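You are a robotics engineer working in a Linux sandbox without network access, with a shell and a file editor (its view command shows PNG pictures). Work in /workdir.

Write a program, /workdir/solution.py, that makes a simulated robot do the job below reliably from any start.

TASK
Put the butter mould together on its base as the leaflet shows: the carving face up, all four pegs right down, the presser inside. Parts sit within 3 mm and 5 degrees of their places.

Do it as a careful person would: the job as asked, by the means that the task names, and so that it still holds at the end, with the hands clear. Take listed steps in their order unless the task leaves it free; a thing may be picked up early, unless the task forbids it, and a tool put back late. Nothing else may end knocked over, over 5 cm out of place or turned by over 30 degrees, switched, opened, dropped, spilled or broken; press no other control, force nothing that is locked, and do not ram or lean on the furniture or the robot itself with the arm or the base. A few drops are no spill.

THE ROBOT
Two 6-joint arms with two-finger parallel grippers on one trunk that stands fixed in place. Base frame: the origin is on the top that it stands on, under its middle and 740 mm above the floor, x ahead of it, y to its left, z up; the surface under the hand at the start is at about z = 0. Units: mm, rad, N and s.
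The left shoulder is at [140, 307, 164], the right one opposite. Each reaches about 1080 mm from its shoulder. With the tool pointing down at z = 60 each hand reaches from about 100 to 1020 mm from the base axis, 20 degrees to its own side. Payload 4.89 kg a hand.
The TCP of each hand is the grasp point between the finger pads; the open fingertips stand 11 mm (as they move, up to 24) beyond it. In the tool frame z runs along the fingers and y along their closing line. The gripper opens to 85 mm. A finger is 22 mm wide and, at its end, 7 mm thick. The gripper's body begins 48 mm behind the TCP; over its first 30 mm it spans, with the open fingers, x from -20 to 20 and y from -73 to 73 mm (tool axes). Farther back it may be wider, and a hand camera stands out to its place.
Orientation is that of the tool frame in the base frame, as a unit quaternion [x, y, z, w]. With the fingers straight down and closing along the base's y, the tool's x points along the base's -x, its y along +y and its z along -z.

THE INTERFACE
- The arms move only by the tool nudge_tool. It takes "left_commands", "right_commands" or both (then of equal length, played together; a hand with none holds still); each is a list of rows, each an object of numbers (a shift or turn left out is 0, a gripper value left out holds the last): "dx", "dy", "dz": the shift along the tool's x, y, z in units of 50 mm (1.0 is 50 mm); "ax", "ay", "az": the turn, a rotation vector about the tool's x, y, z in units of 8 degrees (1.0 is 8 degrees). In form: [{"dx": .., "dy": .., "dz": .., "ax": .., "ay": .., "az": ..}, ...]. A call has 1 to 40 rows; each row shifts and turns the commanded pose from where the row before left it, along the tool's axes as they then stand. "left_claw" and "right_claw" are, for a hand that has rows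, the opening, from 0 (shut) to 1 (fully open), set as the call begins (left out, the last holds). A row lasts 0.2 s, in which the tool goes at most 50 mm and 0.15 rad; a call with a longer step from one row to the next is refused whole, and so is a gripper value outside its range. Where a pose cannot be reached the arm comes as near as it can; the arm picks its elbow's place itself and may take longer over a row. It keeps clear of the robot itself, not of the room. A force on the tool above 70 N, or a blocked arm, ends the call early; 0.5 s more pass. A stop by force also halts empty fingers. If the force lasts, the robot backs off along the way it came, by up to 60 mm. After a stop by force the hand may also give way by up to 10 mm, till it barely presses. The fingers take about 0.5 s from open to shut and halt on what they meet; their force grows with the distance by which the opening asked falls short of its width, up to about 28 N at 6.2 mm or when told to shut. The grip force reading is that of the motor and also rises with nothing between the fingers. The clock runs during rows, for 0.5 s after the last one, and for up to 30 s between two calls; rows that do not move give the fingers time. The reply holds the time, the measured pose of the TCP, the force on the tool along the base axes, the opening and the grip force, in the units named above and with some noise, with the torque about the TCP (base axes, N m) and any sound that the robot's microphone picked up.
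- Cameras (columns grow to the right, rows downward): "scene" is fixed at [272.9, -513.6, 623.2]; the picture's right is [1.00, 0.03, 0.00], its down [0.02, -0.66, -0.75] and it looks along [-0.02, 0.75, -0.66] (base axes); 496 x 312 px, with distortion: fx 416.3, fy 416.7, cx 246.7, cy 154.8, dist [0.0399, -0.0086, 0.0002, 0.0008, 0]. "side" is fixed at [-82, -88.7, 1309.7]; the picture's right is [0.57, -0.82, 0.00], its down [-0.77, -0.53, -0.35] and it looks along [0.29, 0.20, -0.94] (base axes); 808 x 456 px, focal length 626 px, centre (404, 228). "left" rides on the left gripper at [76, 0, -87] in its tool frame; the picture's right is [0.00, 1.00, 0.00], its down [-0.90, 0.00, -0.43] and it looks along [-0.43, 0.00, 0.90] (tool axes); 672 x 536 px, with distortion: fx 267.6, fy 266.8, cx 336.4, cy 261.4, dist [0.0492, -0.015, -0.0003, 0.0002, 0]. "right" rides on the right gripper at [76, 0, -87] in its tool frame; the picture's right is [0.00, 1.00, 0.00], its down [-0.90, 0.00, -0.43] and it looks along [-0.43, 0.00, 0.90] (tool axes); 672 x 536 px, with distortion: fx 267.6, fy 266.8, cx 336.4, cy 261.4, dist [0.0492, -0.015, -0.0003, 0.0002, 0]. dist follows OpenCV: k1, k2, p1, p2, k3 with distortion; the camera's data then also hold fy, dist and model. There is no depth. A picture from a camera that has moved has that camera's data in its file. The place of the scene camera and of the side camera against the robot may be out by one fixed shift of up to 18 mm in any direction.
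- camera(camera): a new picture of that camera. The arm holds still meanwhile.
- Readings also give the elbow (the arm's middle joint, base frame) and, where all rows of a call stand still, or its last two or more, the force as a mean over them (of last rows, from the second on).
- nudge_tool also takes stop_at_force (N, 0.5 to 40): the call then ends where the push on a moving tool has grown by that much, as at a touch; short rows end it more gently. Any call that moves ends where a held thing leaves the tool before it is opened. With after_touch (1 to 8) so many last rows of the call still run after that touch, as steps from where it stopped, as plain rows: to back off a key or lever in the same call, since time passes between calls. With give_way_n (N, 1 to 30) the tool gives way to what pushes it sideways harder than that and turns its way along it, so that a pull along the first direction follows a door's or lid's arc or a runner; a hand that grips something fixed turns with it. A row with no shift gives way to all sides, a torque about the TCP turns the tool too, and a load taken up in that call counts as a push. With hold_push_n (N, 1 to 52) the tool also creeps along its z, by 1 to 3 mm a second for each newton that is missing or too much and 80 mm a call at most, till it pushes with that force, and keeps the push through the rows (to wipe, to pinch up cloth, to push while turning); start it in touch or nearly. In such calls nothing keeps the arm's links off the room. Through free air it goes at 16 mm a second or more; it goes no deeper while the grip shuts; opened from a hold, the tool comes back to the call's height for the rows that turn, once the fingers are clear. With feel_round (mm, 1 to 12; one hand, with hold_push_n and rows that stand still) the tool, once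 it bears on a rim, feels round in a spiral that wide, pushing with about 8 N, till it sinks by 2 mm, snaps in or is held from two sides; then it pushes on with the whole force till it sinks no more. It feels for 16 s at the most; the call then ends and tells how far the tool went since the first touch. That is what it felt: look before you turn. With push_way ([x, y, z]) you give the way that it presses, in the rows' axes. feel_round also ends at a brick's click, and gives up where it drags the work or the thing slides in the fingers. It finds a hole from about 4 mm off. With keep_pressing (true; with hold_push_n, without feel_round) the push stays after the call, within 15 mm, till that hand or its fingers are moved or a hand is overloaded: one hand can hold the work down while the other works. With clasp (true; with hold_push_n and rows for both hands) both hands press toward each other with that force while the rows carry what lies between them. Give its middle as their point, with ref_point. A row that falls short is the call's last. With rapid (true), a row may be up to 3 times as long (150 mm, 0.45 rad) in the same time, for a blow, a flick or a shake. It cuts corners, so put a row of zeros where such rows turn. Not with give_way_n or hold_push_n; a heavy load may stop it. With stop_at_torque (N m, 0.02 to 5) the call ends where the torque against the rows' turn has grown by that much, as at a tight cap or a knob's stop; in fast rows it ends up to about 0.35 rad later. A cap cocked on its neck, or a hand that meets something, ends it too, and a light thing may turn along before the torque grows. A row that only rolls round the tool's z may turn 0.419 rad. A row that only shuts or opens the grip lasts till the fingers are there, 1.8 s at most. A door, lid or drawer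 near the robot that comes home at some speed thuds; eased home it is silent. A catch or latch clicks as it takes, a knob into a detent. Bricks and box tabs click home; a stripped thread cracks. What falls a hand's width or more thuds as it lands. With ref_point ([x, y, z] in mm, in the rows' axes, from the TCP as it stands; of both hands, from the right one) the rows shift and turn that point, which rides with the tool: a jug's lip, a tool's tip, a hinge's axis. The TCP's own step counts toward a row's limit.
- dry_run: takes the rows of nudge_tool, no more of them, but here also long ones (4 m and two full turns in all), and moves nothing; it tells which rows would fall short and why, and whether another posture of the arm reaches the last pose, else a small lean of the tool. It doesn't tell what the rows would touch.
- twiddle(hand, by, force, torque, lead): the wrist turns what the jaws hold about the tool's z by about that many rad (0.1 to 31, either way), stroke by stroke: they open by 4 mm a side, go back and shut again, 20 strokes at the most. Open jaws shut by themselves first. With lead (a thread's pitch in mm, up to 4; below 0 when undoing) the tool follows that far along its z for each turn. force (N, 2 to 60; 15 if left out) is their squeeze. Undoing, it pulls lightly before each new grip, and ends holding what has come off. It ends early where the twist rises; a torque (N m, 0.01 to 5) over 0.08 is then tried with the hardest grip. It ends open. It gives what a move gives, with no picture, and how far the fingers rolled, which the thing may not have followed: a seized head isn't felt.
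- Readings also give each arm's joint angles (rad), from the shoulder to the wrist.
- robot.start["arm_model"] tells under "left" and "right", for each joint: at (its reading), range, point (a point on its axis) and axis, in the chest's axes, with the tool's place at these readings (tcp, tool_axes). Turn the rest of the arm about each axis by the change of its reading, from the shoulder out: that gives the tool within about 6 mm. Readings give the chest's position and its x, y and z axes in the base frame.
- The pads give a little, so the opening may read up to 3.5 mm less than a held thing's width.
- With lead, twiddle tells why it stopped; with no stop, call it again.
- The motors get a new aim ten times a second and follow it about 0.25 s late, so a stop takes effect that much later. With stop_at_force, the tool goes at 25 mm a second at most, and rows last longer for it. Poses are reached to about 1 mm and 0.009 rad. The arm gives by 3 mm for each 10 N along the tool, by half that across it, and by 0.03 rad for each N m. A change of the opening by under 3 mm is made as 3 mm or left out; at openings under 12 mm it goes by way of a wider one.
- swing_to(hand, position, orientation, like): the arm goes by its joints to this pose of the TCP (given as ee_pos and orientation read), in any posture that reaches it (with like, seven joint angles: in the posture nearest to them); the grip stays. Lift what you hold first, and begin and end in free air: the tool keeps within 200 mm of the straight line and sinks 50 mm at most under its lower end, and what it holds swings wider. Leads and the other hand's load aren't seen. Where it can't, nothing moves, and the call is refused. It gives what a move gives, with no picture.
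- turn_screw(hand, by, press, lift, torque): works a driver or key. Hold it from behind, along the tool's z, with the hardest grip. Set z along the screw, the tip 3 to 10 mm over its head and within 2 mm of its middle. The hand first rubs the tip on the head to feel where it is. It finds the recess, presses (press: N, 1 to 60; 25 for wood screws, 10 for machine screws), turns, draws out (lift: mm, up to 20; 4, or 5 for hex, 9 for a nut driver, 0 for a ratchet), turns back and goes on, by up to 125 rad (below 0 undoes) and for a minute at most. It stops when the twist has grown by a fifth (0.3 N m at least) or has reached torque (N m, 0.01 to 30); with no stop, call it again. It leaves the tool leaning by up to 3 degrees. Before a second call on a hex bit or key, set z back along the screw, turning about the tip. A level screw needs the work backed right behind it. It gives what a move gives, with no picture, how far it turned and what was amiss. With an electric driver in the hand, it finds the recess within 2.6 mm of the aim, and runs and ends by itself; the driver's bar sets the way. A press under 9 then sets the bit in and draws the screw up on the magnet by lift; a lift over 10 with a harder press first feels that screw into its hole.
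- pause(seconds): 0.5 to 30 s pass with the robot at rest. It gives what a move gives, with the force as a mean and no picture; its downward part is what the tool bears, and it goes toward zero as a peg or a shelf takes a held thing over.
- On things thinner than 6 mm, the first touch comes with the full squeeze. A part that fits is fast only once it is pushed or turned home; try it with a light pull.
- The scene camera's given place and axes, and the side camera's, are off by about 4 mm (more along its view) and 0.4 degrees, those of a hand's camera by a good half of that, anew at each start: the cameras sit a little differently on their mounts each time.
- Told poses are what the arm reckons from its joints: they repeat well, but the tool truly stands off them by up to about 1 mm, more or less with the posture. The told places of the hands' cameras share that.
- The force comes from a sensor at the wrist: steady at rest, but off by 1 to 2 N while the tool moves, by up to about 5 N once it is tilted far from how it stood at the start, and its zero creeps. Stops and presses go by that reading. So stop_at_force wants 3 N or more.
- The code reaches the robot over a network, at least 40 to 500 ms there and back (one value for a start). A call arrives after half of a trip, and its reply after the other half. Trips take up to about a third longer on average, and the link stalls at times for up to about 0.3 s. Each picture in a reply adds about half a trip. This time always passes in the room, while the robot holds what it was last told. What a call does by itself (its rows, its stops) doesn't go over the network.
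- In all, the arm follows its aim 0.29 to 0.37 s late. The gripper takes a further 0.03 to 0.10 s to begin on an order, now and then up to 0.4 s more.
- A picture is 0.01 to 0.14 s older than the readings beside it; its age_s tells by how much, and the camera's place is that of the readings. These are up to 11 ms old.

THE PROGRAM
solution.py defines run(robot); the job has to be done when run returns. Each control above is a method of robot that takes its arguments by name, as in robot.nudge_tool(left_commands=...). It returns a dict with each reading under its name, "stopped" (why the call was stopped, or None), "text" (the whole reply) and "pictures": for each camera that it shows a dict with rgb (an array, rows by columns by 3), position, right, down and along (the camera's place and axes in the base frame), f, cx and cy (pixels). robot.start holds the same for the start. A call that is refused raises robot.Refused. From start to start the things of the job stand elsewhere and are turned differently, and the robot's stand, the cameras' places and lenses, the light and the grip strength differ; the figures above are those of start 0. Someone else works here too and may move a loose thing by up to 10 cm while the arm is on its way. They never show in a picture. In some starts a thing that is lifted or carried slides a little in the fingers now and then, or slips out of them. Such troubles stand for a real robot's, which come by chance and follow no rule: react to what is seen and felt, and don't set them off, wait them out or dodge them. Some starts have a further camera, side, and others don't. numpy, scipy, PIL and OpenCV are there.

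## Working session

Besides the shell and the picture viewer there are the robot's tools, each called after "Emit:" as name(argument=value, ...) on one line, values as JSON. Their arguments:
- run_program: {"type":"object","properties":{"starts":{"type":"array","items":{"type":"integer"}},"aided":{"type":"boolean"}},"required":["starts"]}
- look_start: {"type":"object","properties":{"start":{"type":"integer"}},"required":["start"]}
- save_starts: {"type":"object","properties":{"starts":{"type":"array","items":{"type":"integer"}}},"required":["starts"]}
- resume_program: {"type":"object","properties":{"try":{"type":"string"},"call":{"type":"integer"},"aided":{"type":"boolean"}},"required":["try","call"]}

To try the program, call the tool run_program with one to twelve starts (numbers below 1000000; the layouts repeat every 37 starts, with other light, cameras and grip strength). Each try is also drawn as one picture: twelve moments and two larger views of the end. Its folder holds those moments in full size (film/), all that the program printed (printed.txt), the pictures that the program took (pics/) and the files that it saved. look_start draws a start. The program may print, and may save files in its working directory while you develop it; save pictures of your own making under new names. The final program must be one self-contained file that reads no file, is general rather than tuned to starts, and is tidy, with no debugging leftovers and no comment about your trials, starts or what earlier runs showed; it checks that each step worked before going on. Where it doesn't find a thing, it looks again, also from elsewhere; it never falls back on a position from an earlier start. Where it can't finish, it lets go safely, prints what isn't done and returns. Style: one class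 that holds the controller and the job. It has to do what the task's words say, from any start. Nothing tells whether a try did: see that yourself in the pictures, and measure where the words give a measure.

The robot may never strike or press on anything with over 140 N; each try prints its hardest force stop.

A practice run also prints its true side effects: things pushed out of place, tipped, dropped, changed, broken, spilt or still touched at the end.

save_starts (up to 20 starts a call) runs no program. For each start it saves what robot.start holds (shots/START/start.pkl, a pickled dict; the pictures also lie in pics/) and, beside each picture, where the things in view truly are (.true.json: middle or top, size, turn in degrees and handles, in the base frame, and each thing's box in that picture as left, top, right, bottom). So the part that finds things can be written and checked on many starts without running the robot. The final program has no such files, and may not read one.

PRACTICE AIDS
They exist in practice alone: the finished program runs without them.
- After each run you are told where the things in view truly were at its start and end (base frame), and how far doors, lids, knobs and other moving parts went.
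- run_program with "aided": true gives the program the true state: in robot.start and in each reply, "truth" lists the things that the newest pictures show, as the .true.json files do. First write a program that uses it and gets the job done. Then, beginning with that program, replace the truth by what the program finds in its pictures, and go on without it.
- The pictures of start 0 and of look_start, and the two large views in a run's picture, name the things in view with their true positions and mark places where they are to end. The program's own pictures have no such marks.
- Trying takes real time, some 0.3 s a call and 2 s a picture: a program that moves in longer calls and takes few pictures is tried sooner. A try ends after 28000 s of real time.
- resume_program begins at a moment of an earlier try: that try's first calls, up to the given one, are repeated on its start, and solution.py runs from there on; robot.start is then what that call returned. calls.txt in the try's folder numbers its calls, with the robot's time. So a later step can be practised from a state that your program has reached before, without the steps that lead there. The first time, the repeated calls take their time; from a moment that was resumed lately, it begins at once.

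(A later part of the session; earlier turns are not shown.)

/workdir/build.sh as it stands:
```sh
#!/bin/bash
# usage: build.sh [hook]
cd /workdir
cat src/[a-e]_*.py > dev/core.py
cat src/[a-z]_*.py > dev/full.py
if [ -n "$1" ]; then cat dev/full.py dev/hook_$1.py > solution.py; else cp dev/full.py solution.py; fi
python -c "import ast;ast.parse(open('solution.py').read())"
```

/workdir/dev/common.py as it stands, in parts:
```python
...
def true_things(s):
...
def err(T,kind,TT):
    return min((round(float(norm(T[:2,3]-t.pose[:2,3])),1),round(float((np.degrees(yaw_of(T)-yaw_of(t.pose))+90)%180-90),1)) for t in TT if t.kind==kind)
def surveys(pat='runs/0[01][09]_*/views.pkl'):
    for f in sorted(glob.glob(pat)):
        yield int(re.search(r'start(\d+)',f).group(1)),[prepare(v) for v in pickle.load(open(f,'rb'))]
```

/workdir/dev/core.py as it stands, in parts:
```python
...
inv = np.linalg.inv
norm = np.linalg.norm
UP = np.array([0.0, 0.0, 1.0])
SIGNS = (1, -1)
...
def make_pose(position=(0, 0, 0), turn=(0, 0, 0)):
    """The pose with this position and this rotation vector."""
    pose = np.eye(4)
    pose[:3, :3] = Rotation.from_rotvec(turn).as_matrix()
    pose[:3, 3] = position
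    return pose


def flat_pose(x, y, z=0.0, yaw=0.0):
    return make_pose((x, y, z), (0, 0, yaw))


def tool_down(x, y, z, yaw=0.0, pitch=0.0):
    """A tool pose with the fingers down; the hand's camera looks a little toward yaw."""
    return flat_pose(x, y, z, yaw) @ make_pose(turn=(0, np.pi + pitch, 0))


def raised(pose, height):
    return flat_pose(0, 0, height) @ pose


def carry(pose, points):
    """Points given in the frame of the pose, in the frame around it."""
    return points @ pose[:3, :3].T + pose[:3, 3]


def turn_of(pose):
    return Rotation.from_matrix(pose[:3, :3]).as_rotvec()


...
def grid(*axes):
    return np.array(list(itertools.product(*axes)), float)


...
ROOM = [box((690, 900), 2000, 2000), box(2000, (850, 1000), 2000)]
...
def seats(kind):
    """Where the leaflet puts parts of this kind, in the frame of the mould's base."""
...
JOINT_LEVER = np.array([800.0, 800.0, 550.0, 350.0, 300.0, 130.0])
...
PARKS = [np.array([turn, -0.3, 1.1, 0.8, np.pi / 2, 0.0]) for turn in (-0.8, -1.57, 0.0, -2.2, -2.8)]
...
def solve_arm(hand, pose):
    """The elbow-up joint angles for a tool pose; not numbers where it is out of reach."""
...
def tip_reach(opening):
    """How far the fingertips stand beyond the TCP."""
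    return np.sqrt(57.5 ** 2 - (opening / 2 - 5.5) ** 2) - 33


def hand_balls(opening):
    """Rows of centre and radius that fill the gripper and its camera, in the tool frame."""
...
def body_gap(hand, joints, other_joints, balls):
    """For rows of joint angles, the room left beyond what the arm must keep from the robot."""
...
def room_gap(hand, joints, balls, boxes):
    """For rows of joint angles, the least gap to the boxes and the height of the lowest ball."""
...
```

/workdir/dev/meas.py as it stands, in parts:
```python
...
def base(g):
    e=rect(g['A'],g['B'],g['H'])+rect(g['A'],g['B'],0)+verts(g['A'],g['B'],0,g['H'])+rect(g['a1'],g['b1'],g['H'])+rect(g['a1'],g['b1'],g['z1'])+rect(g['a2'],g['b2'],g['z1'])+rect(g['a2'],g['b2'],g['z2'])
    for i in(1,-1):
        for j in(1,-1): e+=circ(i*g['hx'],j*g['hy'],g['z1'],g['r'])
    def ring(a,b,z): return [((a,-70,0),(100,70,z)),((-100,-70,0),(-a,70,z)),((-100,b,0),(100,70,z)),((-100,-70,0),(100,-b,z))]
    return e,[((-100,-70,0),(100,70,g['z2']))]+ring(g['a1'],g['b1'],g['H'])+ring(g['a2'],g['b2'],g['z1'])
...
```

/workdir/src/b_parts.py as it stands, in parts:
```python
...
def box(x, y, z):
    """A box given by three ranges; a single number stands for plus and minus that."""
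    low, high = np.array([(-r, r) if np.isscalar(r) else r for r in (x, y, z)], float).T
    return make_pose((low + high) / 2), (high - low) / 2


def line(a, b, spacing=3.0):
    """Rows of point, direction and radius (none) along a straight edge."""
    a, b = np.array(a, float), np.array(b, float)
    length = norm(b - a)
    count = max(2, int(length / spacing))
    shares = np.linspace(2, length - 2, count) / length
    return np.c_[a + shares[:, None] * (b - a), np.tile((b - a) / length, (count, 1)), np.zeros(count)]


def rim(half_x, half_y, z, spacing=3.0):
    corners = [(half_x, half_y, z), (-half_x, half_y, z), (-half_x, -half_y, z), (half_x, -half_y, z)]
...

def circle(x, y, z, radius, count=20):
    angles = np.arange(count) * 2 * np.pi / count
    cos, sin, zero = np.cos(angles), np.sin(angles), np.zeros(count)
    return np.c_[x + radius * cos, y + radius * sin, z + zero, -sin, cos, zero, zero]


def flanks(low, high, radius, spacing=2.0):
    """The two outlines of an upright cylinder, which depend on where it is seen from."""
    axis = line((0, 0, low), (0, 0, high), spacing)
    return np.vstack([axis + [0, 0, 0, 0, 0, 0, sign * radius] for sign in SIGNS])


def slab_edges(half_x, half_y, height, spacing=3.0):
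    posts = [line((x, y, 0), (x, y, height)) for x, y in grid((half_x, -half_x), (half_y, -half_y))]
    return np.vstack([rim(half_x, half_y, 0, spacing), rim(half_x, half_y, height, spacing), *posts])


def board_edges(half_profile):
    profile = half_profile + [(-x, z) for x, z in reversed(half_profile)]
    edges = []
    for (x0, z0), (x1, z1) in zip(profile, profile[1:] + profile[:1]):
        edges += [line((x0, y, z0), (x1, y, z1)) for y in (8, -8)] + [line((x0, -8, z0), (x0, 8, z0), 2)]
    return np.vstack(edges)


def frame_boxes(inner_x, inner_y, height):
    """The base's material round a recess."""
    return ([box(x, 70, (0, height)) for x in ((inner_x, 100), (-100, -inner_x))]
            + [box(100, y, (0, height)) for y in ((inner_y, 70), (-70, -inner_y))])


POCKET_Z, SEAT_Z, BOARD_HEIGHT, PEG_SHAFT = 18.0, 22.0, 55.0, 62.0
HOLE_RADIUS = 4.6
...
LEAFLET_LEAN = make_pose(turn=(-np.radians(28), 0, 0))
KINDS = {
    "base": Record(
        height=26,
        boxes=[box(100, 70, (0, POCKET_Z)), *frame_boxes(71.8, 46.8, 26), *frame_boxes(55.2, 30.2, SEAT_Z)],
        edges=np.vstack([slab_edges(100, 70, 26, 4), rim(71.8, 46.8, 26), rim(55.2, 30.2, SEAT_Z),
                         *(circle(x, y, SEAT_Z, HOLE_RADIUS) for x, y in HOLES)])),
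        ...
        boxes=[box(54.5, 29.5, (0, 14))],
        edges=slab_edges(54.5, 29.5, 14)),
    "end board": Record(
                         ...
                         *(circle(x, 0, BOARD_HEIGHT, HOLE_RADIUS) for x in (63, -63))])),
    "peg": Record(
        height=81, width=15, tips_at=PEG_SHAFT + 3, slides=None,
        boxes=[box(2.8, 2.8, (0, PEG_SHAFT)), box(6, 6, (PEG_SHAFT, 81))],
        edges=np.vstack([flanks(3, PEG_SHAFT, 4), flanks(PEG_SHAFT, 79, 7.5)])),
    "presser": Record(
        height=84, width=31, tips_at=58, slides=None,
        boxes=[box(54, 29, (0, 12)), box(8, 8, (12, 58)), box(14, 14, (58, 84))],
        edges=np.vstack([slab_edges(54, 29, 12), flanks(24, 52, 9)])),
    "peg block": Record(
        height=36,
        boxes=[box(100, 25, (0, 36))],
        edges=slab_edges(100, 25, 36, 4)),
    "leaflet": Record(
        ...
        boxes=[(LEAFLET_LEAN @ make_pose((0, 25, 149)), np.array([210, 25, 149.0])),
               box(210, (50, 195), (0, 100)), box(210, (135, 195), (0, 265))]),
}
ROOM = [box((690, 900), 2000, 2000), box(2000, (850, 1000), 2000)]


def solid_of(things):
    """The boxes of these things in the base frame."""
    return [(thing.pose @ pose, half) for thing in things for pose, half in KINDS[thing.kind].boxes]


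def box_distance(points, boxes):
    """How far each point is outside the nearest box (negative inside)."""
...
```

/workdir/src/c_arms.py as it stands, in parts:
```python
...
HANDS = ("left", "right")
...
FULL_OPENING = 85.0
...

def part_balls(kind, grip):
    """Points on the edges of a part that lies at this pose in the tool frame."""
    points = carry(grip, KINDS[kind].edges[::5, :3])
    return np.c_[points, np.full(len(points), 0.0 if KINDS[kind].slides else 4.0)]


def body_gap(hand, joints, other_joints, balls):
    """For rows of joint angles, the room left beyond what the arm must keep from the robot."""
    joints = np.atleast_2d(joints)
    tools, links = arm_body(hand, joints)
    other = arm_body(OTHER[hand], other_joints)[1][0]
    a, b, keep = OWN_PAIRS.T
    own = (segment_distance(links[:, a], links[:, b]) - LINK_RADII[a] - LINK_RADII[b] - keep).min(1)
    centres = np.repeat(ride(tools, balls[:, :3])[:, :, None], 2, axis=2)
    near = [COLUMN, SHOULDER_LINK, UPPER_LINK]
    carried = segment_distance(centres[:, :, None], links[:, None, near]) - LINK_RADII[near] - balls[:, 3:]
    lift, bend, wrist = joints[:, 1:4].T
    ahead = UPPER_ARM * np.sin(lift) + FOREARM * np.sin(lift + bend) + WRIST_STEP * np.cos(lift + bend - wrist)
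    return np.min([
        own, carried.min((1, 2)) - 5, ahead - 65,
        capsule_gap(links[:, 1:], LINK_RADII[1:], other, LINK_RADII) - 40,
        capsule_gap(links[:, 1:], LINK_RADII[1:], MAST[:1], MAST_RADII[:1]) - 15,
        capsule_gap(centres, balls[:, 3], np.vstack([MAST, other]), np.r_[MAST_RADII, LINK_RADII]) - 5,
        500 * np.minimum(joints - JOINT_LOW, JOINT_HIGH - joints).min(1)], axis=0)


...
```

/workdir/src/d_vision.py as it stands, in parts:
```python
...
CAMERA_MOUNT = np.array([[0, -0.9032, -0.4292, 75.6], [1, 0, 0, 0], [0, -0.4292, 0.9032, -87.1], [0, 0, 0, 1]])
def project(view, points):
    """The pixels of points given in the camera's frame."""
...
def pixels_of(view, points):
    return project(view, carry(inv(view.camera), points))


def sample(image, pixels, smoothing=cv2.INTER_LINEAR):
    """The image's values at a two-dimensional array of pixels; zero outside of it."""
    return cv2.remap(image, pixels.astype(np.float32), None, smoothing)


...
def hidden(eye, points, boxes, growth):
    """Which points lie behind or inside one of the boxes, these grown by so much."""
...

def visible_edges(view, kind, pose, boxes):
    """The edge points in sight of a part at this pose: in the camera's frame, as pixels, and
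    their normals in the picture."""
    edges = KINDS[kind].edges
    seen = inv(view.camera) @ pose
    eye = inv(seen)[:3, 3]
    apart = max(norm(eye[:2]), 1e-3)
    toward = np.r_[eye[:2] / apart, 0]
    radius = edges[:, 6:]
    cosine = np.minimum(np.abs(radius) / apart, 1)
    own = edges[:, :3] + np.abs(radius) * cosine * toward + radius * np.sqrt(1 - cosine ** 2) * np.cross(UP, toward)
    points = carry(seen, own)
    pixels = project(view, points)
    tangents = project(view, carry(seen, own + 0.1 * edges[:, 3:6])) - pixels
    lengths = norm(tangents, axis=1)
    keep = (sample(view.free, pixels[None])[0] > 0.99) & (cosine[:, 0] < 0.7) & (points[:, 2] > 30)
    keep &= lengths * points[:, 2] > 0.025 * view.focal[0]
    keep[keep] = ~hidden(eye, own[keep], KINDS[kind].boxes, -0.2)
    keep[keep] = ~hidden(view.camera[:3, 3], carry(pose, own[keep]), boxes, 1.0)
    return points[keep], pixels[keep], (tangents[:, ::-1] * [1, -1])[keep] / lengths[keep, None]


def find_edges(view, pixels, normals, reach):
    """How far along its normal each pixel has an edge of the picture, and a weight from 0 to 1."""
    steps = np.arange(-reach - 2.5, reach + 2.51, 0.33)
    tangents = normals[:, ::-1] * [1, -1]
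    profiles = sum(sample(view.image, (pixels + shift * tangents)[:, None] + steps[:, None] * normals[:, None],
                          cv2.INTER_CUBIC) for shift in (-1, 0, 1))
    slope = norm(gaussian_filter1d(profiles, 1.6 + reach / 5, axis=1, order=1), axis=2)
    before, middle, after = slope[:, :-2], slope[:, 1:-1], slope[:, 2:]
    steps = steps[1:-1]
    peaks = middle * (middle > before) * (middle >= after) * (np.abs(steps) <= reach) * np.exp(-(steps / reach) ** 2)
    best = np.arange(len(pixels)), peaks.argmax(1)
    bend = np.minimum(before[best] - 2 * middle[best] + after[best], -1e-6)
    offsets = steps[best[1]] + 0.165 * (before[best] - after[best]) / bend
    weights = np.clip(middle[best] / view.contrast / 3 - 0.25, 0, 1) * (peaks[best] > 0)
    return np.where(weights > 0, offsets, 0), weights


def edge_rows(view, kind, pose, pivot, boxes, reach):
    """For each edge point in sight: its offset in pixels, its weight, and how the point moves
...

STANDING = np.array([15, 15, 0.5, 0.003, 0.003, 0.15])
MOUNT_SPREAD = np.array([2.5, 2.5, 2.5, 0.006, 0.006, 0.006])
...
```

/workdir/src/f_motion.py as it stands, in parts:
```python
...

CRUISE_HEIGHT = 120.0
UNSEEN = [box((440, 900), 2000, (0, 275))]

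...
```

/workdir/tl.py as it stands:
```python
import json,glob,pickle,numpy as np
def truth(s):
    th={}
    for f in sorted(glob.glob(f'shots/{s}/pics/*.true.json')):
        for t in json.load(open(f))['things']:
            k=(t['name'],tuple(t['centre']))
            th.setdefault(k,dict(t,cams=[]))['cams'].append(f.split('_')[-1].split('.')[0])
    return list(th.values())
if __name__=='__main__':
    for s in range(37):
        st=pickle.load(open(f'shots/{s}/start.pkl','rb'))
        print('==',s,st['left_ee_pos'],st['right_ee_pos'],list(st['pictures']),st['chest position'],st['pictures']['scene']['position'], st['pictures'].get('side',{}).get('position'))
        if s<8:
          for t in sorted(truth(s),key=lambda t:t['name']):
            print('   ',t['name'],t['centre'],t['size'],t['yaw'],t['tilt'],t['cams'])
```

View /workdir/a.jpg

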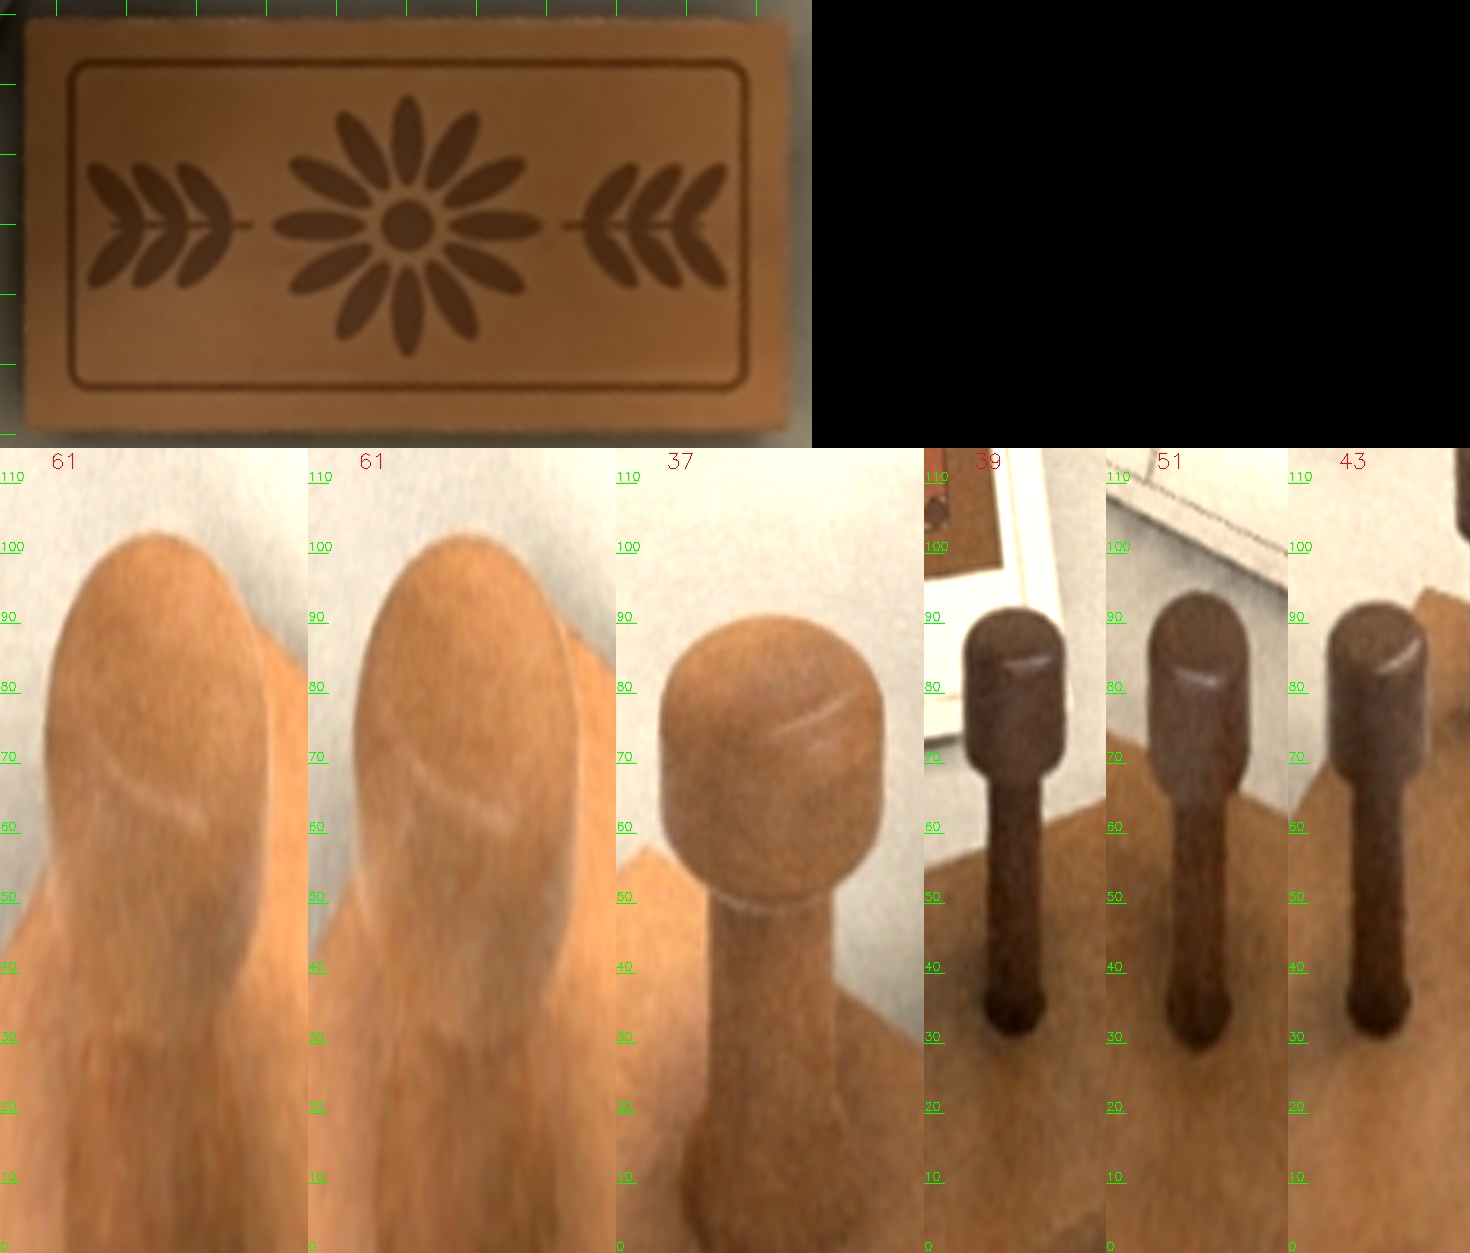

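```bash
cd /workdir; python - <<'EOF'
s=open('src/b_parts.py').read()
a=s.index('def line'); b=s.index('def rim')
s=s[:a]+'''def line(a, b, spacing=3.0):
    """Rows of point and direction along a straight edge."""
    a, b = np.array(a, float), np.array(b, float)
    length = norm(b - a)
    count = max(2, int(length / spacing))
    shares = np.linspace(2, length - 2, count) / length
    return np.c_[a + shares[:, None] * (b - a), np.tile((b - a) / length, (count, 1))]


'''+s[b:]
a=s.index('def circle'); b=s.index('def slab_edges')
s=s[:a]+'''def circle(x, y, z, radius, count=20):
    angles = np.arange(count) * 2 * np.pi / count
    cos, sin, zero = np.cos(angles), np.sin(angles), np.zeros(count)
    return np.c_[x + radius * cos, y + radius * sin, z + zero, -sin, cos, zero]


def flank(radius, low, high):
    """Rows of radius, height and the normal's slope along the side of a turned shape."""
    return grid([radius], np.arange(low, high, 2.0), [0])


def rounding(radius, height, size, sign):
    """The same for a rounded upper (+1) or lower (-1) corner of a turned shape."""
    slopes = np.radians(np.arange(2, 60, 2.0)) * sign
    return np.c_[radius - size * (1 - np.cos(slopes)), height + size * (np.sin(slopes) - sign), slopes]


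def post(radius, low, high):
    """Two crossed boxes that nearly fill a cylinder."""
    pose, half = box(0.7 * radius, 0.7 * radius, (low, high))
    return [(pose, half), (pose @ flat_pose(0, 0, 0, np.pi / 4), half)]


def petal_edges():
    sides = np.vstack([line((8.5, y, 14), (16.5, y, 14)) for y in (2.25, -2.25)])
    turns = [flat_pose(0, 0, 0, angle) for angle in np.arange(12) * np.pi / 6]
    return np.vstack([np.c_[carry(turn, sides[:, :3]), carry(turn, sides[:, 3:])] for turn in turns])


'''+s[b:]
s=s.replace("PEG_SHAFT = 18.0, 22.0, 55.0, 62.0","PEG_SHAFT = 18.0, 22.0, 55.0, 65.0")
s=s.replace("edges=slab_edges(54.5, 29.5, 14)),","edges=np.vstack([slab_edges(54.5, 29.5, 14), petal_edges()])),")
a=s.index('    "peg": Record('); b=s.index('    "peg block"')
s=s[:a]+'''    "peg": Record(
        height=81, width=15, tips_at=PEG_SHAFT + 3, slides=None,
        boxes=post(3.9, 0, PEG_SHAFT) + post(7.5, PEG_SHAFT, 80),
        edges=np.zeros((0, 6)),
        turned=np.vstack([flank(3.9, 5, PEG_SHAFT), flank(7.4, PEG_SHAFT + 1, 77),
                          rounding(7.4, PEG_SHAFT, 0.5, -1), rounding(7.4, 81, 3.5, 1)])),
    "presser": Record(
        height=84, width=32, tips_at=60, slides=None,
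        boxes=[box(54, 29, (0, 12))] + post(9, 12, 60) + post(16, 60, 82),
        edges=slab_edges(54, 29, 12),
        turned=np.vstack([flank(9, 24, 56), flank(16, 64, 78), rounding(16, 84, 6, 1)])),
'''+s[b:]
s=s.replace('''               box(210, (50, 195), (0, 100)), box(210, (135, 195), (0, 265))]),
''','''               box(210, (50, 195), (0, 100)), box(210, (135, 195), (0, 265))]),
    "open fingers": Record(
        boxes=[],
        edges=np.vstack([edge for y in (42.5, -42.5) for edge in (
            line((-10.5, y, 4), (-10.5, y, -10), 2), line((9, y, 10.4), (-9, y, 10.4), 2),
            line((11, y, 7.35), (11, 1.19 * y, 7.35), 1))])),
''')
open('src/b_parts.py','w').write(s)

s=open('src/c_arms.py').read()
a=s.index('def part_balls'); b=s.index('def body_gap')
s=s[:a]+'''def part_balls(kind, grip):
    """The same for a part that lies at this pose in the tool frame."""
    shape = KINDS[kind]
    balls = [(*point, 0) for point in shape.edges[::5, :3]]
    balls += [(0, 0, height, radius) for radius, height, slope in getattr(shape, "turned", [])[::3] if not slope]
    return np.c_[carry(grip, np.array(balls)[:, :3]), np.array(balls)[:, 3]]


'''+s[b:]
open('src/c_arms.py','w').write(s)

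s=open('src/d_vision.py').read()
a=s.index('def visible_edges'); b=s.index('def find_edges')
s=s[:a]+'''def outline(turned, eye):
    """Rows of point and direction along the outline that a turned shape shows to the eye."""
    radius, height, slope = turned.T
    cosine = (radius - np.tan(slope) * (eye[2] - height)) / max(norm(eye[:2]), 1e-3)
    shown = np.abs(cosine) < 0.995
    radius, height, slope = np.tile(turned[shown], (2, 1)).T
    angle = np.arctan2(eye[1], eye[0]) + np.outer(SIGNS, np.arccos(cosine[shown])).ravel()
    points = np.c_[radius * np.cos(angle), radius * np.sin(angle), height]
    along = np.cross(np.c_[np.cos(angle), np.sin(angle), np.tan(slope)], eye - points)
    return np.c_[points, along / norm(along, axis=1, keepdims=True)]


def visible_edges(view, kind, pose, boxes):
    """The edge points in sight of a part at this pose: in the camera's frame, as pixels, and
    their normals in the picture."""
    shape = KINDS[kind]
    seen = inv(view.camera) @ pose
    eye = inv(seen)[:3, 3]
    edges = np.vstack([shape.edges, outline(shape.turned, eye)]) if hasattr(shape, "turned") else shape.edges
    points = carry(seen, edges[:, :3])
    if not len(points):
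        return points, points[:, :2], points[:, :2]
    pixels = project(view, points)
    tangents = project(view, carry(seen, edges[:, :3] + 0.1 * edges[:, 3:])) - pixels
    lengths = norm(tangents, axis=1)
    keep = (points[:, 2] > 30) & (lengths * points[:, 2] > 0.025 * view.focal[0])
    keep &= (sample(view.free, pixels[None])[0] > 0.99) | (kind == "open fingers")
    keep[keep] = ~hidden(eye, edges[keep, :3], shape.boxes, -0.2)
    keep[keep] = ~hidden(view.camera[:3, 3], carry(pose, edges[keep, :3]), boxes, 1.0)
    return points[keep], pixels[keep], (tangents[:, ::-1] * [1, -1])[keep] / lengths[keep, None]


'''+s[b:]
a=s.index('STANDING =')
s=s[:a]+'''STANDING = np.array([15, 15, 0.7, 0.003, 0.003, 0.15])
MOUNT_SPREAD = np.array([3, 3, 3, 0.006, 0.006, 0.006])
COARSE, FINE = (8, 6, 4, 3, 2, 1.5), (4, 2.5, 1.5, 1.2)


def fit_things(views, things, others, spreads=STANDING, reaches=FINE, pivot=None, mounts=None):
    """Copies of the things, moved so that their edges fit the pictures, each with the share of its
    edges that agree and the number in sight. The spreads say how far they may move about the pivot
    (else about their own origins). Where mounts are given, those of the cameras are fitted too."""
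    count = len(things)
    steps = np.zeros((count + len(HANDS), 6))
    if mounts is not None:
        errors = [inv(CAMERA_MOUNT) @ mounts[hand] for hand in HANDS]
        steps[count:] = [np.r_[error[:3, 3], turn_of(error)] for error in errors]
    stiffness = 1 / np.square(np.r_[np.tile(spreads, count), MOUNT_SPREAD, MOUNT_SPREAD])
    pivots = [thing.pose if pivot is None else pivot for thing in things]
    fitted = [Record(**vars(thing)) for thing in things]
    for reach in reaches:
        sets = []
        for index, thing in enumerate(fitted):
            boxes = solid_of([other for other in (*fitted, *others) if other is not thing])
            centre = thing.pose @ inv(things[index].pose) @ pivots[index]
            sets += [(index, view, edge_rows(view, thing.kind, thing.pose, centre, boxes, reach)) for view in views]
        if mounts is not None:
            sets += [(-1, view, edge_rows(view, "open fingers", view.tool, view.tool, [], 2 * reach))
                     for view in views if view.opening > FULL_OPENING - 1]
        table = np.vstack([rows for _, _, rows in sets])
        owners = np.concatenate([np.full(len(rows), index) for index, _, rows in sets])
        cameras = np.concatenate([np.full(len(rows), count + HANDS.index(view.hand)) for _, view, rows in sets])
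        slopes = np.zeros((len(table), len(steps), 6))
        slopes[owners >= 0, owners[owners >= 0]] = table[owners >= 0, 2:8]
        slopes[np.arange(len(table)), cameras] = table[:, 8:] * (mounts is not None)
        offsets, weights, slopes = table[:, 0], table[:, 1], slopes.reshape(len(table), steps.size)
        change = np.zeros(steps.size)
        for scale in reach * np.array([1.0, 0.6, 0.4, 0.3]):
            trust = weights / (1 + ((offsets - slopes @ change) / scale) ** 2) / max(1.0, reach / 2) ** 2
            change = np.linalg.solve(slopes.T * trust @ slopes + np.diag(stiffness),
                                     slopes.T @ (trust * offsets) - stiffness * steps.ravel())
        steps += change.reshape(-1, 6)
        agrees = (weights > 0.15) & (np.abs(offsets - slopes @ change) < 0.8)
        for index, (thing, step, centre) in enumerate(zip(fitted, steps, pivots)):
            thing.pose = centre @ make_pose(step[:3], step[3:]) @ inv(centre) @ things[index].pose
            thing.count = np.sum(owners == index)
            thing.agreement = agrees[owners == index].sum() / (thing.count + 5)
        if mounts is not None:
            mounts.update({hand: CAMERA_MOUNT @ make_pose(step[:3], step[3:])
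                           for hand, step in zip(HANDS, steps[count:])})
            for view in views:
                view.camera = view.tool @ mounts[view.hand]
    return fitted


def fit_thing(views, thing, others, **options):
    return fit_things(views, [thing], others, **options)[0]


def carving_shown(views, plate):
    """How much darker the plate's top is where the flower and the ears of wheat belong."""
    angles = np.arange(12) * np.pi / 6
    carved = np.vstack([np.c_[11 * np.cos(angles), 11 * np.sin(angles), np.full(12, 14)],
                        grid((-40, -34, -28, 28, 34, 40), (-3, 3), [14])])
    plain = grid((-40, -32, -24, 24, 32, 40), (-16, 16), [14])
    contrasts = []
    for view in views:
        pixels = pixels_of(view, carry(plate.pose, np.vstack([carved, plain])))[None]
        free = sample(view.free, pixels)[0] > 0.99
        shade = np.log(sample(view.image, pixels)[0].sum(1) + 1)
        is_plain = np.arange(len(free)) >= len(carved)
        if min((free & is_plain).sum(), (free & ~is_plain).sum()) >= 5:
            contrasts.append(np.median(shade[free & is_plain]) - np.median(shade[free & ~is_plain]))
    return np.median(contrasts) if contrasts else 0.0

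'''
open('src/d_vision.py','w').write(s)
EOF
cat > src/e_search.py <<'EOF'

# ---------------------------------------------------------------------------------------------
# Finding things: the space that is wood from all sides is matched against each kind's shape

CELL = 3.0
MAP_X, MAP_Y = np.arange(-110, 720, CELL), np.arange(-680, 680, CELL)
LAYERS = (4.0, 20.0, 48.0, 72.0)


def plane(xs, ys):
    return np.stack(np.broadcast_arrays(xs[:, None], ys[None], 0.0), -1)


def on_sheet(places):
    """Places on the leaflet (to the right, upward) in the leaflet's frame."""
    return carry(LEAFLET_LEAN, np.insert(np.array(places, float), 1, 0, axis=1))


def find_leaflet(views):
    """The leaflet, by its two rows of brown drawings with white paper between them."""
    drawings = np.array([(-143, 194), (-42, 192), (55, 185), (155, 190), (-150, 52), (-50, 55), (52, 70), (150, 69)])
    inked = (drawings[:, None] + grid((-24, 0, 24), (-8, 8))).reshape(-1, 2)
    blank = np.vstack([grid((-205, -100, 0, 100, 205), (55, 70, 185, 200)), grid(drawings[:4, 0], (15, 135, 150, 240))])
    points = on_sheet(np.vstack([inked, blank]))
    weights = np.r_[np.full(len(inked), 1 / len(inked)), np.full(len(blank), -1 / len(blank))]
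    tries = grid(np.arange(400, 660, 15), np.arange(-400, 401, 15), np.radians((-96, -90, -84)))
    for _ in range(2):
        cos, sin = np.cos(tries[:, 2:]), np.sin(tries[:, 2:])
        x, y, z = points.T
        spots = np.stack([tries[:, :1] + cos * x - sin * y, tries[:, 1:2] + sin * x + cos * y, z + 0 * cos], -1)
        scores = mean_wood(views, spots) @ weights
        best = tries[np.argsort(scores)[-max(1, np.sum(scores > scores.max() - 0.02)):]].mean(0)
        tries = best + grid(np.arange(-21, 22, 3), np.arange(-21, 22, 3), np.radians(np.arange(-6, 7, 1.5)))
    return Record(kind="leaflet", pose=flat_pose(best[0], best[1], 0, best[2]), agreement=scores.max())


def mean_wood(views, points, leaflet=None):
    """How wooden a two-dimensional array of points looks in the pictures that show them."""
    wood, sight = 0, 0
    for view in views:
        free = view.free.copy()
        if leaflet is not None:
            corners = carry(leaflet.pose, on_sheet(grid(np.linspace(-210, 210, 5), (0, 100, 200, 297))))
            cv2.fillConvexPoly(free, cv2.convexHull(pixels_of(view, corners).astype(np.int32)), 0)
        pixels = pixels_of(view, points)
        free = sample(free, pixels)
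        wood, sight = wood + free * sample(view.wood, pixels), sight + free
    return wood / np.maximum(sight, 1)


def wood_map(views, leaflet):
    """For each layer above the table, how surely each cell is wood as seen from all sides."""
    return np.array([mean_wood(views, plane(MAP_X, MAP_Y) + height * UP, leaflet) ** 3 for height in LAYERS])


def erase(wood, things):
    cells = plane(MAP_X, MAP_Y)
    for thing in things:
        near = norm(cells[..., :2] - thing.pose[:2, 3], axis=-1) < 300
        for layer, height in zip(wood, LAYERS):
            layer[near] *= box_distance(cells[near] + height * UP, solid_of([thing])) > 3


def stencil(boxes):
    """Weights over the map's layers: positive inside the boxes, negative in a band round their foot."""
    reach = int(max(norm(pose[:2, 3]) + norm(half) for pose, half in boxes) / CELL) + 4
    axis = CELL * np.arange(-reach, reach + 1)
    distance = np.array([box_distance(plane(axis, axis) + height * UP, boxes) for height in LAYERS])
    inside = distance < 0
    weights = inside / np.maximum(inside.sum((1, 2), keepdims=True), 1) / inside.any((1, 2)).sum()
    band = (distance[0] > 2) & (distance[0] < 10)
    weights[0] -= band / band.sum()
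    return weights.astype(np.float32)


def likely_poses(wood, kind, stance, count):
    """The best matching poses of a kind that rests in this stance, with their scores."""
    best, yaws = np.full(wood.shape[1:], -1.0), np.zeros(wood.shape[1:])
    for yaw in np.radians(np.arange(0, 180, 5)):
        placed = flat_pose(0, 0, 0, yaw) @ stance
        weights = stencil([(placed @ pose, half) for pose, half in KINDS[kind].boxes])
        score = sum(cv2.filter2D(layer, -1, weight, borderType=cv2.BORDER_CONSTANT)
                    for layer, weight in zip(wood, weights) if weight.any())
        yaws[score > best] = yaw
        best = np.maximum(best, score)
    found = []
    for _ in range(count):
        i, j = np.unravel_index(best.argmax(), best.shape)
        found.append((best[i, j], flat_pose(MAP_X[i], MAP_Y[j], 0, yaws[i, j]) @ stance))
        best[max(i - 12, 0):i + 13, max(j - 12, 0):j + 13] = -1
    return found

EOF
./build.sh survey
cat > dev/t4.py <<'EOF'
from common import *
for s,V in surveys():
    TT=true_things(s); t=time.time(); L=find_leaflet(V); lt=[t for t in TT if t.kind=='leaflet'][0]
    W=wood_map(V,L); erase(W,[L]); M={h:CAMERA_MOUNT.copy() for h in HANDS}
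    known=[L]; print('==',s,'leaflet %.2f'%L.agreement,(L.pose-lt.pose)[:2,3],err(L.pose,'leaflet',TT)[1],end=' ')
    for kind in('base','peg block','plate','presser','side board','side board','end board','end board'):
        C=likely_poses(W,kind,np.eye(4),1 if kind=='base' else 4)
        F=[fit_thing(V,Record(kind=kind,pose=T),known,**(dict(mounts=M,reaches=COARSE) if kind=='base' else {})) for sc,T in C]
        o=sorted(zip(C,F),key=lambda a:-(a[0][0]*.5+a[1].agreement))
        b=o[0][1]; known.append(b); erase(W,[b])
        bad=[a for a in o if err(a[1].pose,kind,TT)[0]>4][:1]
        cs=lambda f:' c%.2f'%carving_shown(V,f) if kind in('plate','presser') else ''
        print('|',kind[:3],' / '.join('%.2f a%.2f%s%s'%(sc,f.agreement,cs(f),'' if err(f.pose,kind,TT)[0]<4 else 'X') for (sc,T),f in o[:1]+bad),end='')
        if kind=='base': W=wood_map(V,L); erase(W,known)
    print(' %.1f'%(time.time()-t))
EOF
python dev/t4.py
```

```text
== 0 leaflet 0.88 [1.5 2. ] 0.5 | bas 0.80 a0.96| peg 0.82 a0.87 / 0.59 a0.55X| pla 0.88 a0.89 c0.41 / 0.94 a0.54 c0.23X| pre 0.96 a0.93 c0.22 / 0.64 a0.17 c0.00X| sid 0.68 a0.94 / 0.60 a0.45X| sid 0.66 a0.94 / 0.60 a0.45X| end 0.82 a0.93 / 0.60 a0.40X| end 0.86 a0.89 / 0.49 a0.50X 9.5
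== 11 leaflet 0.90 [3.49 2.18] -0.2 | bas 0.80 a0.81| peg 0.78 a0.78 / 0.57 a0.51X| pla 0.91 a0.85 c0.39 / 0.84 a0.53 c0.13X| pre 0.89 a0.82 c0.11 / 0.64 a0.19 c0.05X| sid 0.82 a0.79 / 0.58 a0.36X| sid 0.76 a0.77 / 0.52 a0.39X| end 0.80 a0.78 / 0.48 a0.33X| end 0.60 a0.86 / 0.46 a0.51X 9.5
== 2 leaflet 0.91 [4.44 2.63] 0.0 | bas 0.80 a0.90| peg 0.86 a0.89 / 0.63 a0.58X| pla 0.91 a0.90 c0.52 / 0.64 a0.54 c-0.02X| pre 0.69 a0.26 c0.29X / 0.69 a0.26 c0.29X| sid 0.85 a0.93 / 0.57 a0.50X| sid 0.86 a0.93 / 0.56 a0.46X| end 0.89 a0.93 / 0.50 a0.60X| end 0.49 a0.91 / 0.50 a0.60X 8.7
== 1 leaflet 0.94 [1.75 3.75] 0.4 | bas 0.87 a0.92| peg 0.87 a0.93 / 0.65 a0.60X| pla 0.93 a0.89 c0.44 / 0.94 a0.57 c0.26X| pre 0.96 a0.87 c0.23 / 0.58 a0.22 c0.14X| sid 0.75 a0.91 / 0.62 a0.47X| sid 0.63 a0.90 / 0.62 a0.47X| end 0.80 a0.91 / 0.60 a0.35X| end 0.81 a0.89 / 0.51 a0.46X 8.7
== 14 leaflet 0.88 [ 0.49 -0.82] 0.5 | bas 0.78 a0.87| peg 0.88 a0.90 / 0.65 a0.61X| pla 0.93 a0.88 c0.48 / 0.94 a0.55 c0.24X| pre 0.96 a0.89 c0.25 / 0.72 a0.21 c0.08X| sid 0.83 a0.90 / 0.58 a0.46X| sid 0.77 a0.91 / 0.62 a0.39X| end 0.85 a0.89 / 0.50 a0.50X| end 0.82 a0.90 / 0.50 a0.50X 8.8
== 17 leaflet 0.84 [-0.13 -0.45] 0.5 | bas 0.83 a0.93| peg 0.84 a0.92 / 0.61 a0.61X| pla 0.93 a0.89 c0.51 / 0.93 a0.57 c0.17X| pre 0.96 a0.88 c0.15 / 0.66 a0.16 c0.52X| sid 0.70 a0.96 / 0.60 a0.43X| sid 0.63 a0.93 / 0.60 a0.43X| end 0.82 a0.90 / 0.58 a0.35X| end 0.83 a0.89 / 0.58 a0.35X 9.6
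== 21 leaflet 0.91 [3.63 1.91] 0.0 | bas 0.86 a0.88| peg 0.85 a0.91 / 0.66 a0.58X| pla 0.90 a0.85 c0.49 / 0.91 a0.57 c0.17X| pre 0.93 a0.94 c0.25 / 0.63 a0.15 c0.36X| sid 0.75 a0.84 / 0.61 a0.36X| sid 0.59 a0.83 / 0.61 a0.36X| end 0.83 a0.86 / 0.62 a0.30X| end 0.82 a0.82 / 0.49 a0.44X 10.0
== 25 leaflet 0.92 [0.04 2.17] -0.5 | bas 0.84 a0.92| peg 0.84 a0.90 / 0.61 a0.58X| pla 0.87 a0.88 c0.54 / 0.93 a0.57 c0.24X| pre 0.97 a0.87 c0.25 / 0.72 a0.17 c0.19X| sid 0.77 a0.94 / 0.65 a0.43X| sid 0.67 a0.95 / 0.65 a0.43X| end 0.86 a0.90 / 0.53 a0.36X| end 0.86 a0.87 / 0.53 a0.36X 9.7
== 26 leaflet 0.92 [ 1.99 -0.68] -1.0 | bas 0.75 a0.92| peg 0.81 a0.92 / 0.58 a0.59X| pla 0.95 a0.90 c0.49 / 0.92 a0.61 c0.12X| pre 0.96 a0.91 c0.12 / 0.65 a0.19 c0.17X| sid 0.72 a0.96 / 0.65 a0.43X| sid 0.78 a0.92 / 0.65 a0.43X| end 0.89 a0.93 / 0.64 a0.44X| end 0.82 a0.88 / 0.64 a0.44X 9.9
== 30 leaflet 0.88 [3.26 2.23] 0.5 | bas 0.85 a0.91| peg 0.87 a0.88 / 0.63 a0.56X| pla 0.92 a0.89 c0.41 / 0.87 a0.54 c0.21X| pre 0.93 a0.90 c0.20 / 0.73 a0.17 c0.15X| sid 0.78 a0.88 / 0.61 a0.40X| sid 0.68 a0.88 / 0.61 a0.40X| end 0.84 a0.88 / 0.62 a0.36X| end 0.59 a0.86 / 0.62 a0.36X 9.3
== 31 leaflet 0.92 [4.49 1.26] 1.6 | bas 0.82 a0.90| peg 0.74 a0.93 / 0.53 a0.62X| pla 0.91 a0.89 c0.48 / 0.95 a0.56 c0.25X| pre 0.95 a0.82 c0.26 / 0.63 a0.25 c0.06X| sid 0.78 a0.89 / 0.64 a0.43X| sid 0.69 a0.81 / 0.64 a0.43X| end 0.83 a0.88 / 0.58 a0.38X| end 0.77 a0.89 / 0.46 a0.51X 9.4
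== 33 leaflet 0.94 [-2.56  1.63] -0.0 | bas 0.84 a0.88| peg 0.81 a0.89 / 0.59 a0.57X| pla 0.83 a0.85 c0.45 / 0.90 a0.52 c0.26X| pre 0.93 a0.90 c0.28 / 0.69 a0.12 c0.02X| sid 0.73 a0.86 / 0.60 a0.34X| sid 0.67 a0.81 / 0.60 a0.34X| end 0.85 a0.89 / 0.54 a0.28X| end 0.80 a0.85 / 0.54 a0.28X 9.4
== 36 leaflet 0.94 [1.44 4.13] 0.5 | bas 0.79 a0.93| peg 0.80 a0.94 / 0.56 a0.61X| pla 0.89 a0.87 c0.59 / 0.94 a0.59 c0.14X| pre 0.96 a0.96 c0.13 / 0.70 a0.23 c0.25X| sid 0.71 a0.96 / 0.63 a0.41X| sid 0.63 a0.96 / 0.63 a0.41X| end 0.89 a0.95 / 0.53 a0.36X| end 0.84 a0.94 / 0.53 a0.36X 9.3
== 8 leaflet 0.92 [2.19 2.12] 0.2 | bas 0.80 a0.88| peg 0.86 a0.80 / 0.62 a0.50X| pla 0.90 a0.84 c0.42 / 0.96 a0.53 c0.23X| pre 0.96 a0.87 c0.22 / 0.66 a0.20 c-0.02X| sid 0.83 a0.81 / 0.64 a0.38X| sid 0.63 a0.85 / 0.64 a0.38X| end 0.87 a0.88 / 0.61 a0.34X| end 0.76 a0.76 / 0.61 a0.34X 9.2
== 9 leaflet 0.91 [5.74 3.32] -0.8 | bas 0.77 a0.91| peg 0.77 a0.86 / 0.55 a0.55X| pla 0.91 a0.88 c0.48 / 0.92 a0.54 c0.16X| pre 0.97 a0.85 c0.15 / 0.64 a0.19 c0.26X| sid 0.68 a0.91 / 0.63 a0.35X| sid 0.73 a0.86 / 0.63 a0.35X| end 0.86 a0.85 / 0.60 a0.35X| end 0.79 a0.87 / 0.60 a0.35X 8.9
```

```bash
cd /workdir; python - <<'EOF'
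s=open('src/d_vision.py').read()
s=s[:s.index('def carving_shown')].rstrip()+'\n\n'
open('src/d_vision.py','w').write(s)
s=open('src/f_motion.py').read()
s=s.replace("CRUISE_HEIGHT = 120.0\n","")
open('src/f_motion.py','w').write(s)
EOF
cat > src/e_zgrasps.py <<'EOF'

# ---------------------------------------------------------------------------------------------
# Choosing grasps

CRUISE_HEIGHT = 120.0
FINGER_ROOM = 10.0


def grasps(kind):
    """Tool poses in a part's frame, each with a cost, the plainest first."""
    shape = KINDS[kind]
    yaws = (0, np.pi) if shape.slides else np.arange(12) * np.pi / 6
    options = []
    for yaw, slide, pitch in itertools.product(yaws, shape.slides or (0,), np.radians((0, 12, -12, 25, -25))):
        tips = tool_down(slide, 0, shape.tips_at + 8 * abs(np.sin(pitch)), yaw, pitch)
        options.append((abs(slide) / 5 + 40 * abs(pitch), tips @ make_pose((0, 0, -tip_reach(shape.width)))))
    return sorted(options, key=lambda option: option[0])


def alike(kind):
    """The turns of a part that leave it looking the same."""
    count = 12 if kind == "peg" else 2
    return [flat_pose(0, 0, 0, 2 * np.pi * i / count) for i in range(count)]


def column(tool, part_height):
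    """Tool poses from this one straight up to where the part is at cruising height."""
    return [raised(tool, height) for height in np.linspace(0, CRUISE_HEIGHT - part_height, 6)]


def awkwardness(hand, kind, pose, grasp, boxes):
    """How tight it is to take or leave a part at this pose with this grasp; infinite if it can't be done."""
    joints = np.array([solve_arm(hand, tool) for tool in column(pose @ grasp, pose[2, 3])])
    if np.isnan(joints).any():
        return np.inf
    balls = hand_balls(KINDS[kind].width + FINGER_ROOM)
    room = room_gap(hand, joints, balls, boxes)[0].min()
    if room < 0.5:
        return np.inf
    balls = np.vstack([balls, part_balls(kind, inv(grasp))])
    body = -np.inf
    for park in PARKS:
        body = max(body, body_gap(hand, joints, park, balls).min())
        if body > 20:
            break
    return np.inf if body < 0 else max(0, 5 - room) * 2 + max(0, 20 - body) / 2


def best_transfer(thing, targets, boxes, effort):
    """The least costly hand, grasp and target for taking a thing to one of the target poses.

    effort(hand, take, leave) adds the cost of the travel to and between these two tool poses."""
    best = Record(cost=np.inf)
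    for cost, grasp in grasps(thing.kind):
        for hand in HANDS:
            if cost >= best.cost:
                return best
            taking = cost + awkwardness(hand, thing.kind, thing.pose, grasp, boxes)
            if taking >= best.cost:
                continue
            ways = [(taking + effort(hand, thing.pose @ grasp, target @ turn @ grasp), index, turn)
                    for index, target in enumerate(targets) for turn in alike(thing.kind)]
            for total, index, turn in sorted((way for way in ways if way[0] < best.cost), key=lambda way: way[0]):
                if total < best.cost:
                    total += awkwardness(hand, thing.kind, targets[index] @ turn, grasp, boxes)
                if total < best.cost:
                    best = Record(cost=total, hand=hand, grasp=grasp, index=index, turn=turn)
    return best

EOF
./build.sh survey
cat > dev/t9.py <<'EOF'
from common import *
def effort(hand,a,b): return np.abs(solve_arm(hand,a)-solve_arm(hand,b))@JOINT_LEVER/800
for s in range(37):
    TT=true_things(s); base=[t for t in TT if t.kind=='base'][0]; o=[]; t0=time.time()
    for kind in('plate','end board','side board','peg','presser'):
        free=seats(kind)
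        for th in [t for t in TT if t.kind==kind]:
            boxes=ROOM+solid_of([t for t in TT if t is not th])
            b=best_transfer(th,[base.pose@f for f in free],boxes,effort)
            if b.cost<np.inf:
                g=b.grasp; pit=np.degrees(np.arcsin(g[2,0])); sl=(g@[0,0,tip_reach(KINDS[kind].width),1])[0]
                o.append(f'{b.hand[0]}'+(f'[{kind[:3]} c{b.cost:.0f} p{pit:.0f} s{sl:.0f}]' if b.cost>5 else '')); th.pose=base.pose@free.pop(b.index)
            else:
                pk=[(h,round(c)) for c,g in grasps(kind) for h in HANDS if awkwardness(h,kind,th.pose,g,boxes)<np.inf][:2]
                o.append(f'<{kind} NONE {th.pose[:2,3]} {pk}>'); th.pose=base.pose@free.pop(0)
    print(s,' '.join(o),'%.1f'%(time.time()-t0))
EOF
python dev/t9.py
```

```text
Still running in the background as job /tmp/bash_jobs.1000/232f654ab79e (pid 2480).
```

```bash
cat /tmp/bash_jobs.1000/232f654ab79e/stdout; kill -- -$(cat /tmp/bash_jobs.1000/232f654ab79e/pid); cd /workdir; sed -i 's/for s in range(37)/for s in [int(a) for a in sys.argv[1:]] or range(37)/' dev/t9.py; timeout 100 python -m cProfile -s tottime dev/t9.py 5 | head -20
```

```text
5 r l r r[sid c6 p-0 s-20] l r l l r l 18.1
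         15053532 function calls (15037899 primitive calls) in 18.496 seconds

   Ordered by: internal time

   ncalls  tottime  percall  cumtime  percall filename:lineno(function)
   610394    5.201    0.000    5.201    0.000 {method 'reduce' of 'numpy.ufunc' objects}
     5688    2.751    0.000    7.322    0.001 core.py:211(box_distance)
    16675    1.210    0.000    3.515    0.000 core.py:314(segment_distance)
   105926    1.088    0.000    3.557    0.000 numeric.py:1556(cross)
   635556    0.872    0.000    1.376    0.000 numeric.py:1420(normalize_axis_tuple)
   295341    0.831    0.000    2.551    0.000 _linalg.py:2623(norm)
     9514    0.785    0.000    2.454    0.000 core.py:258(arm_body)
    22628    0.612    0.000    3.403    0.000 core.py:291(solve_arm)
   317778    0.594    0.000    2.228    0.000 numeric.py:1482(moveaxis)
   100050    0.479    0.000    1.650    0.000 core.py:318(<genexpr>)
    28942    0.276    0.000    0.379    0.000 _index_tricks_impl.py:344(__getitem__)
     3335    0.205    0.000    5.676    0.002 core.py:356(body_gap)
2423711/2422398    0.190    0.000    0.190    0.000 {built-in method builtins.len}
  1271112    0.172    0.000    0.260    0.000 numeric.py:1469(<genexpr>)
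```

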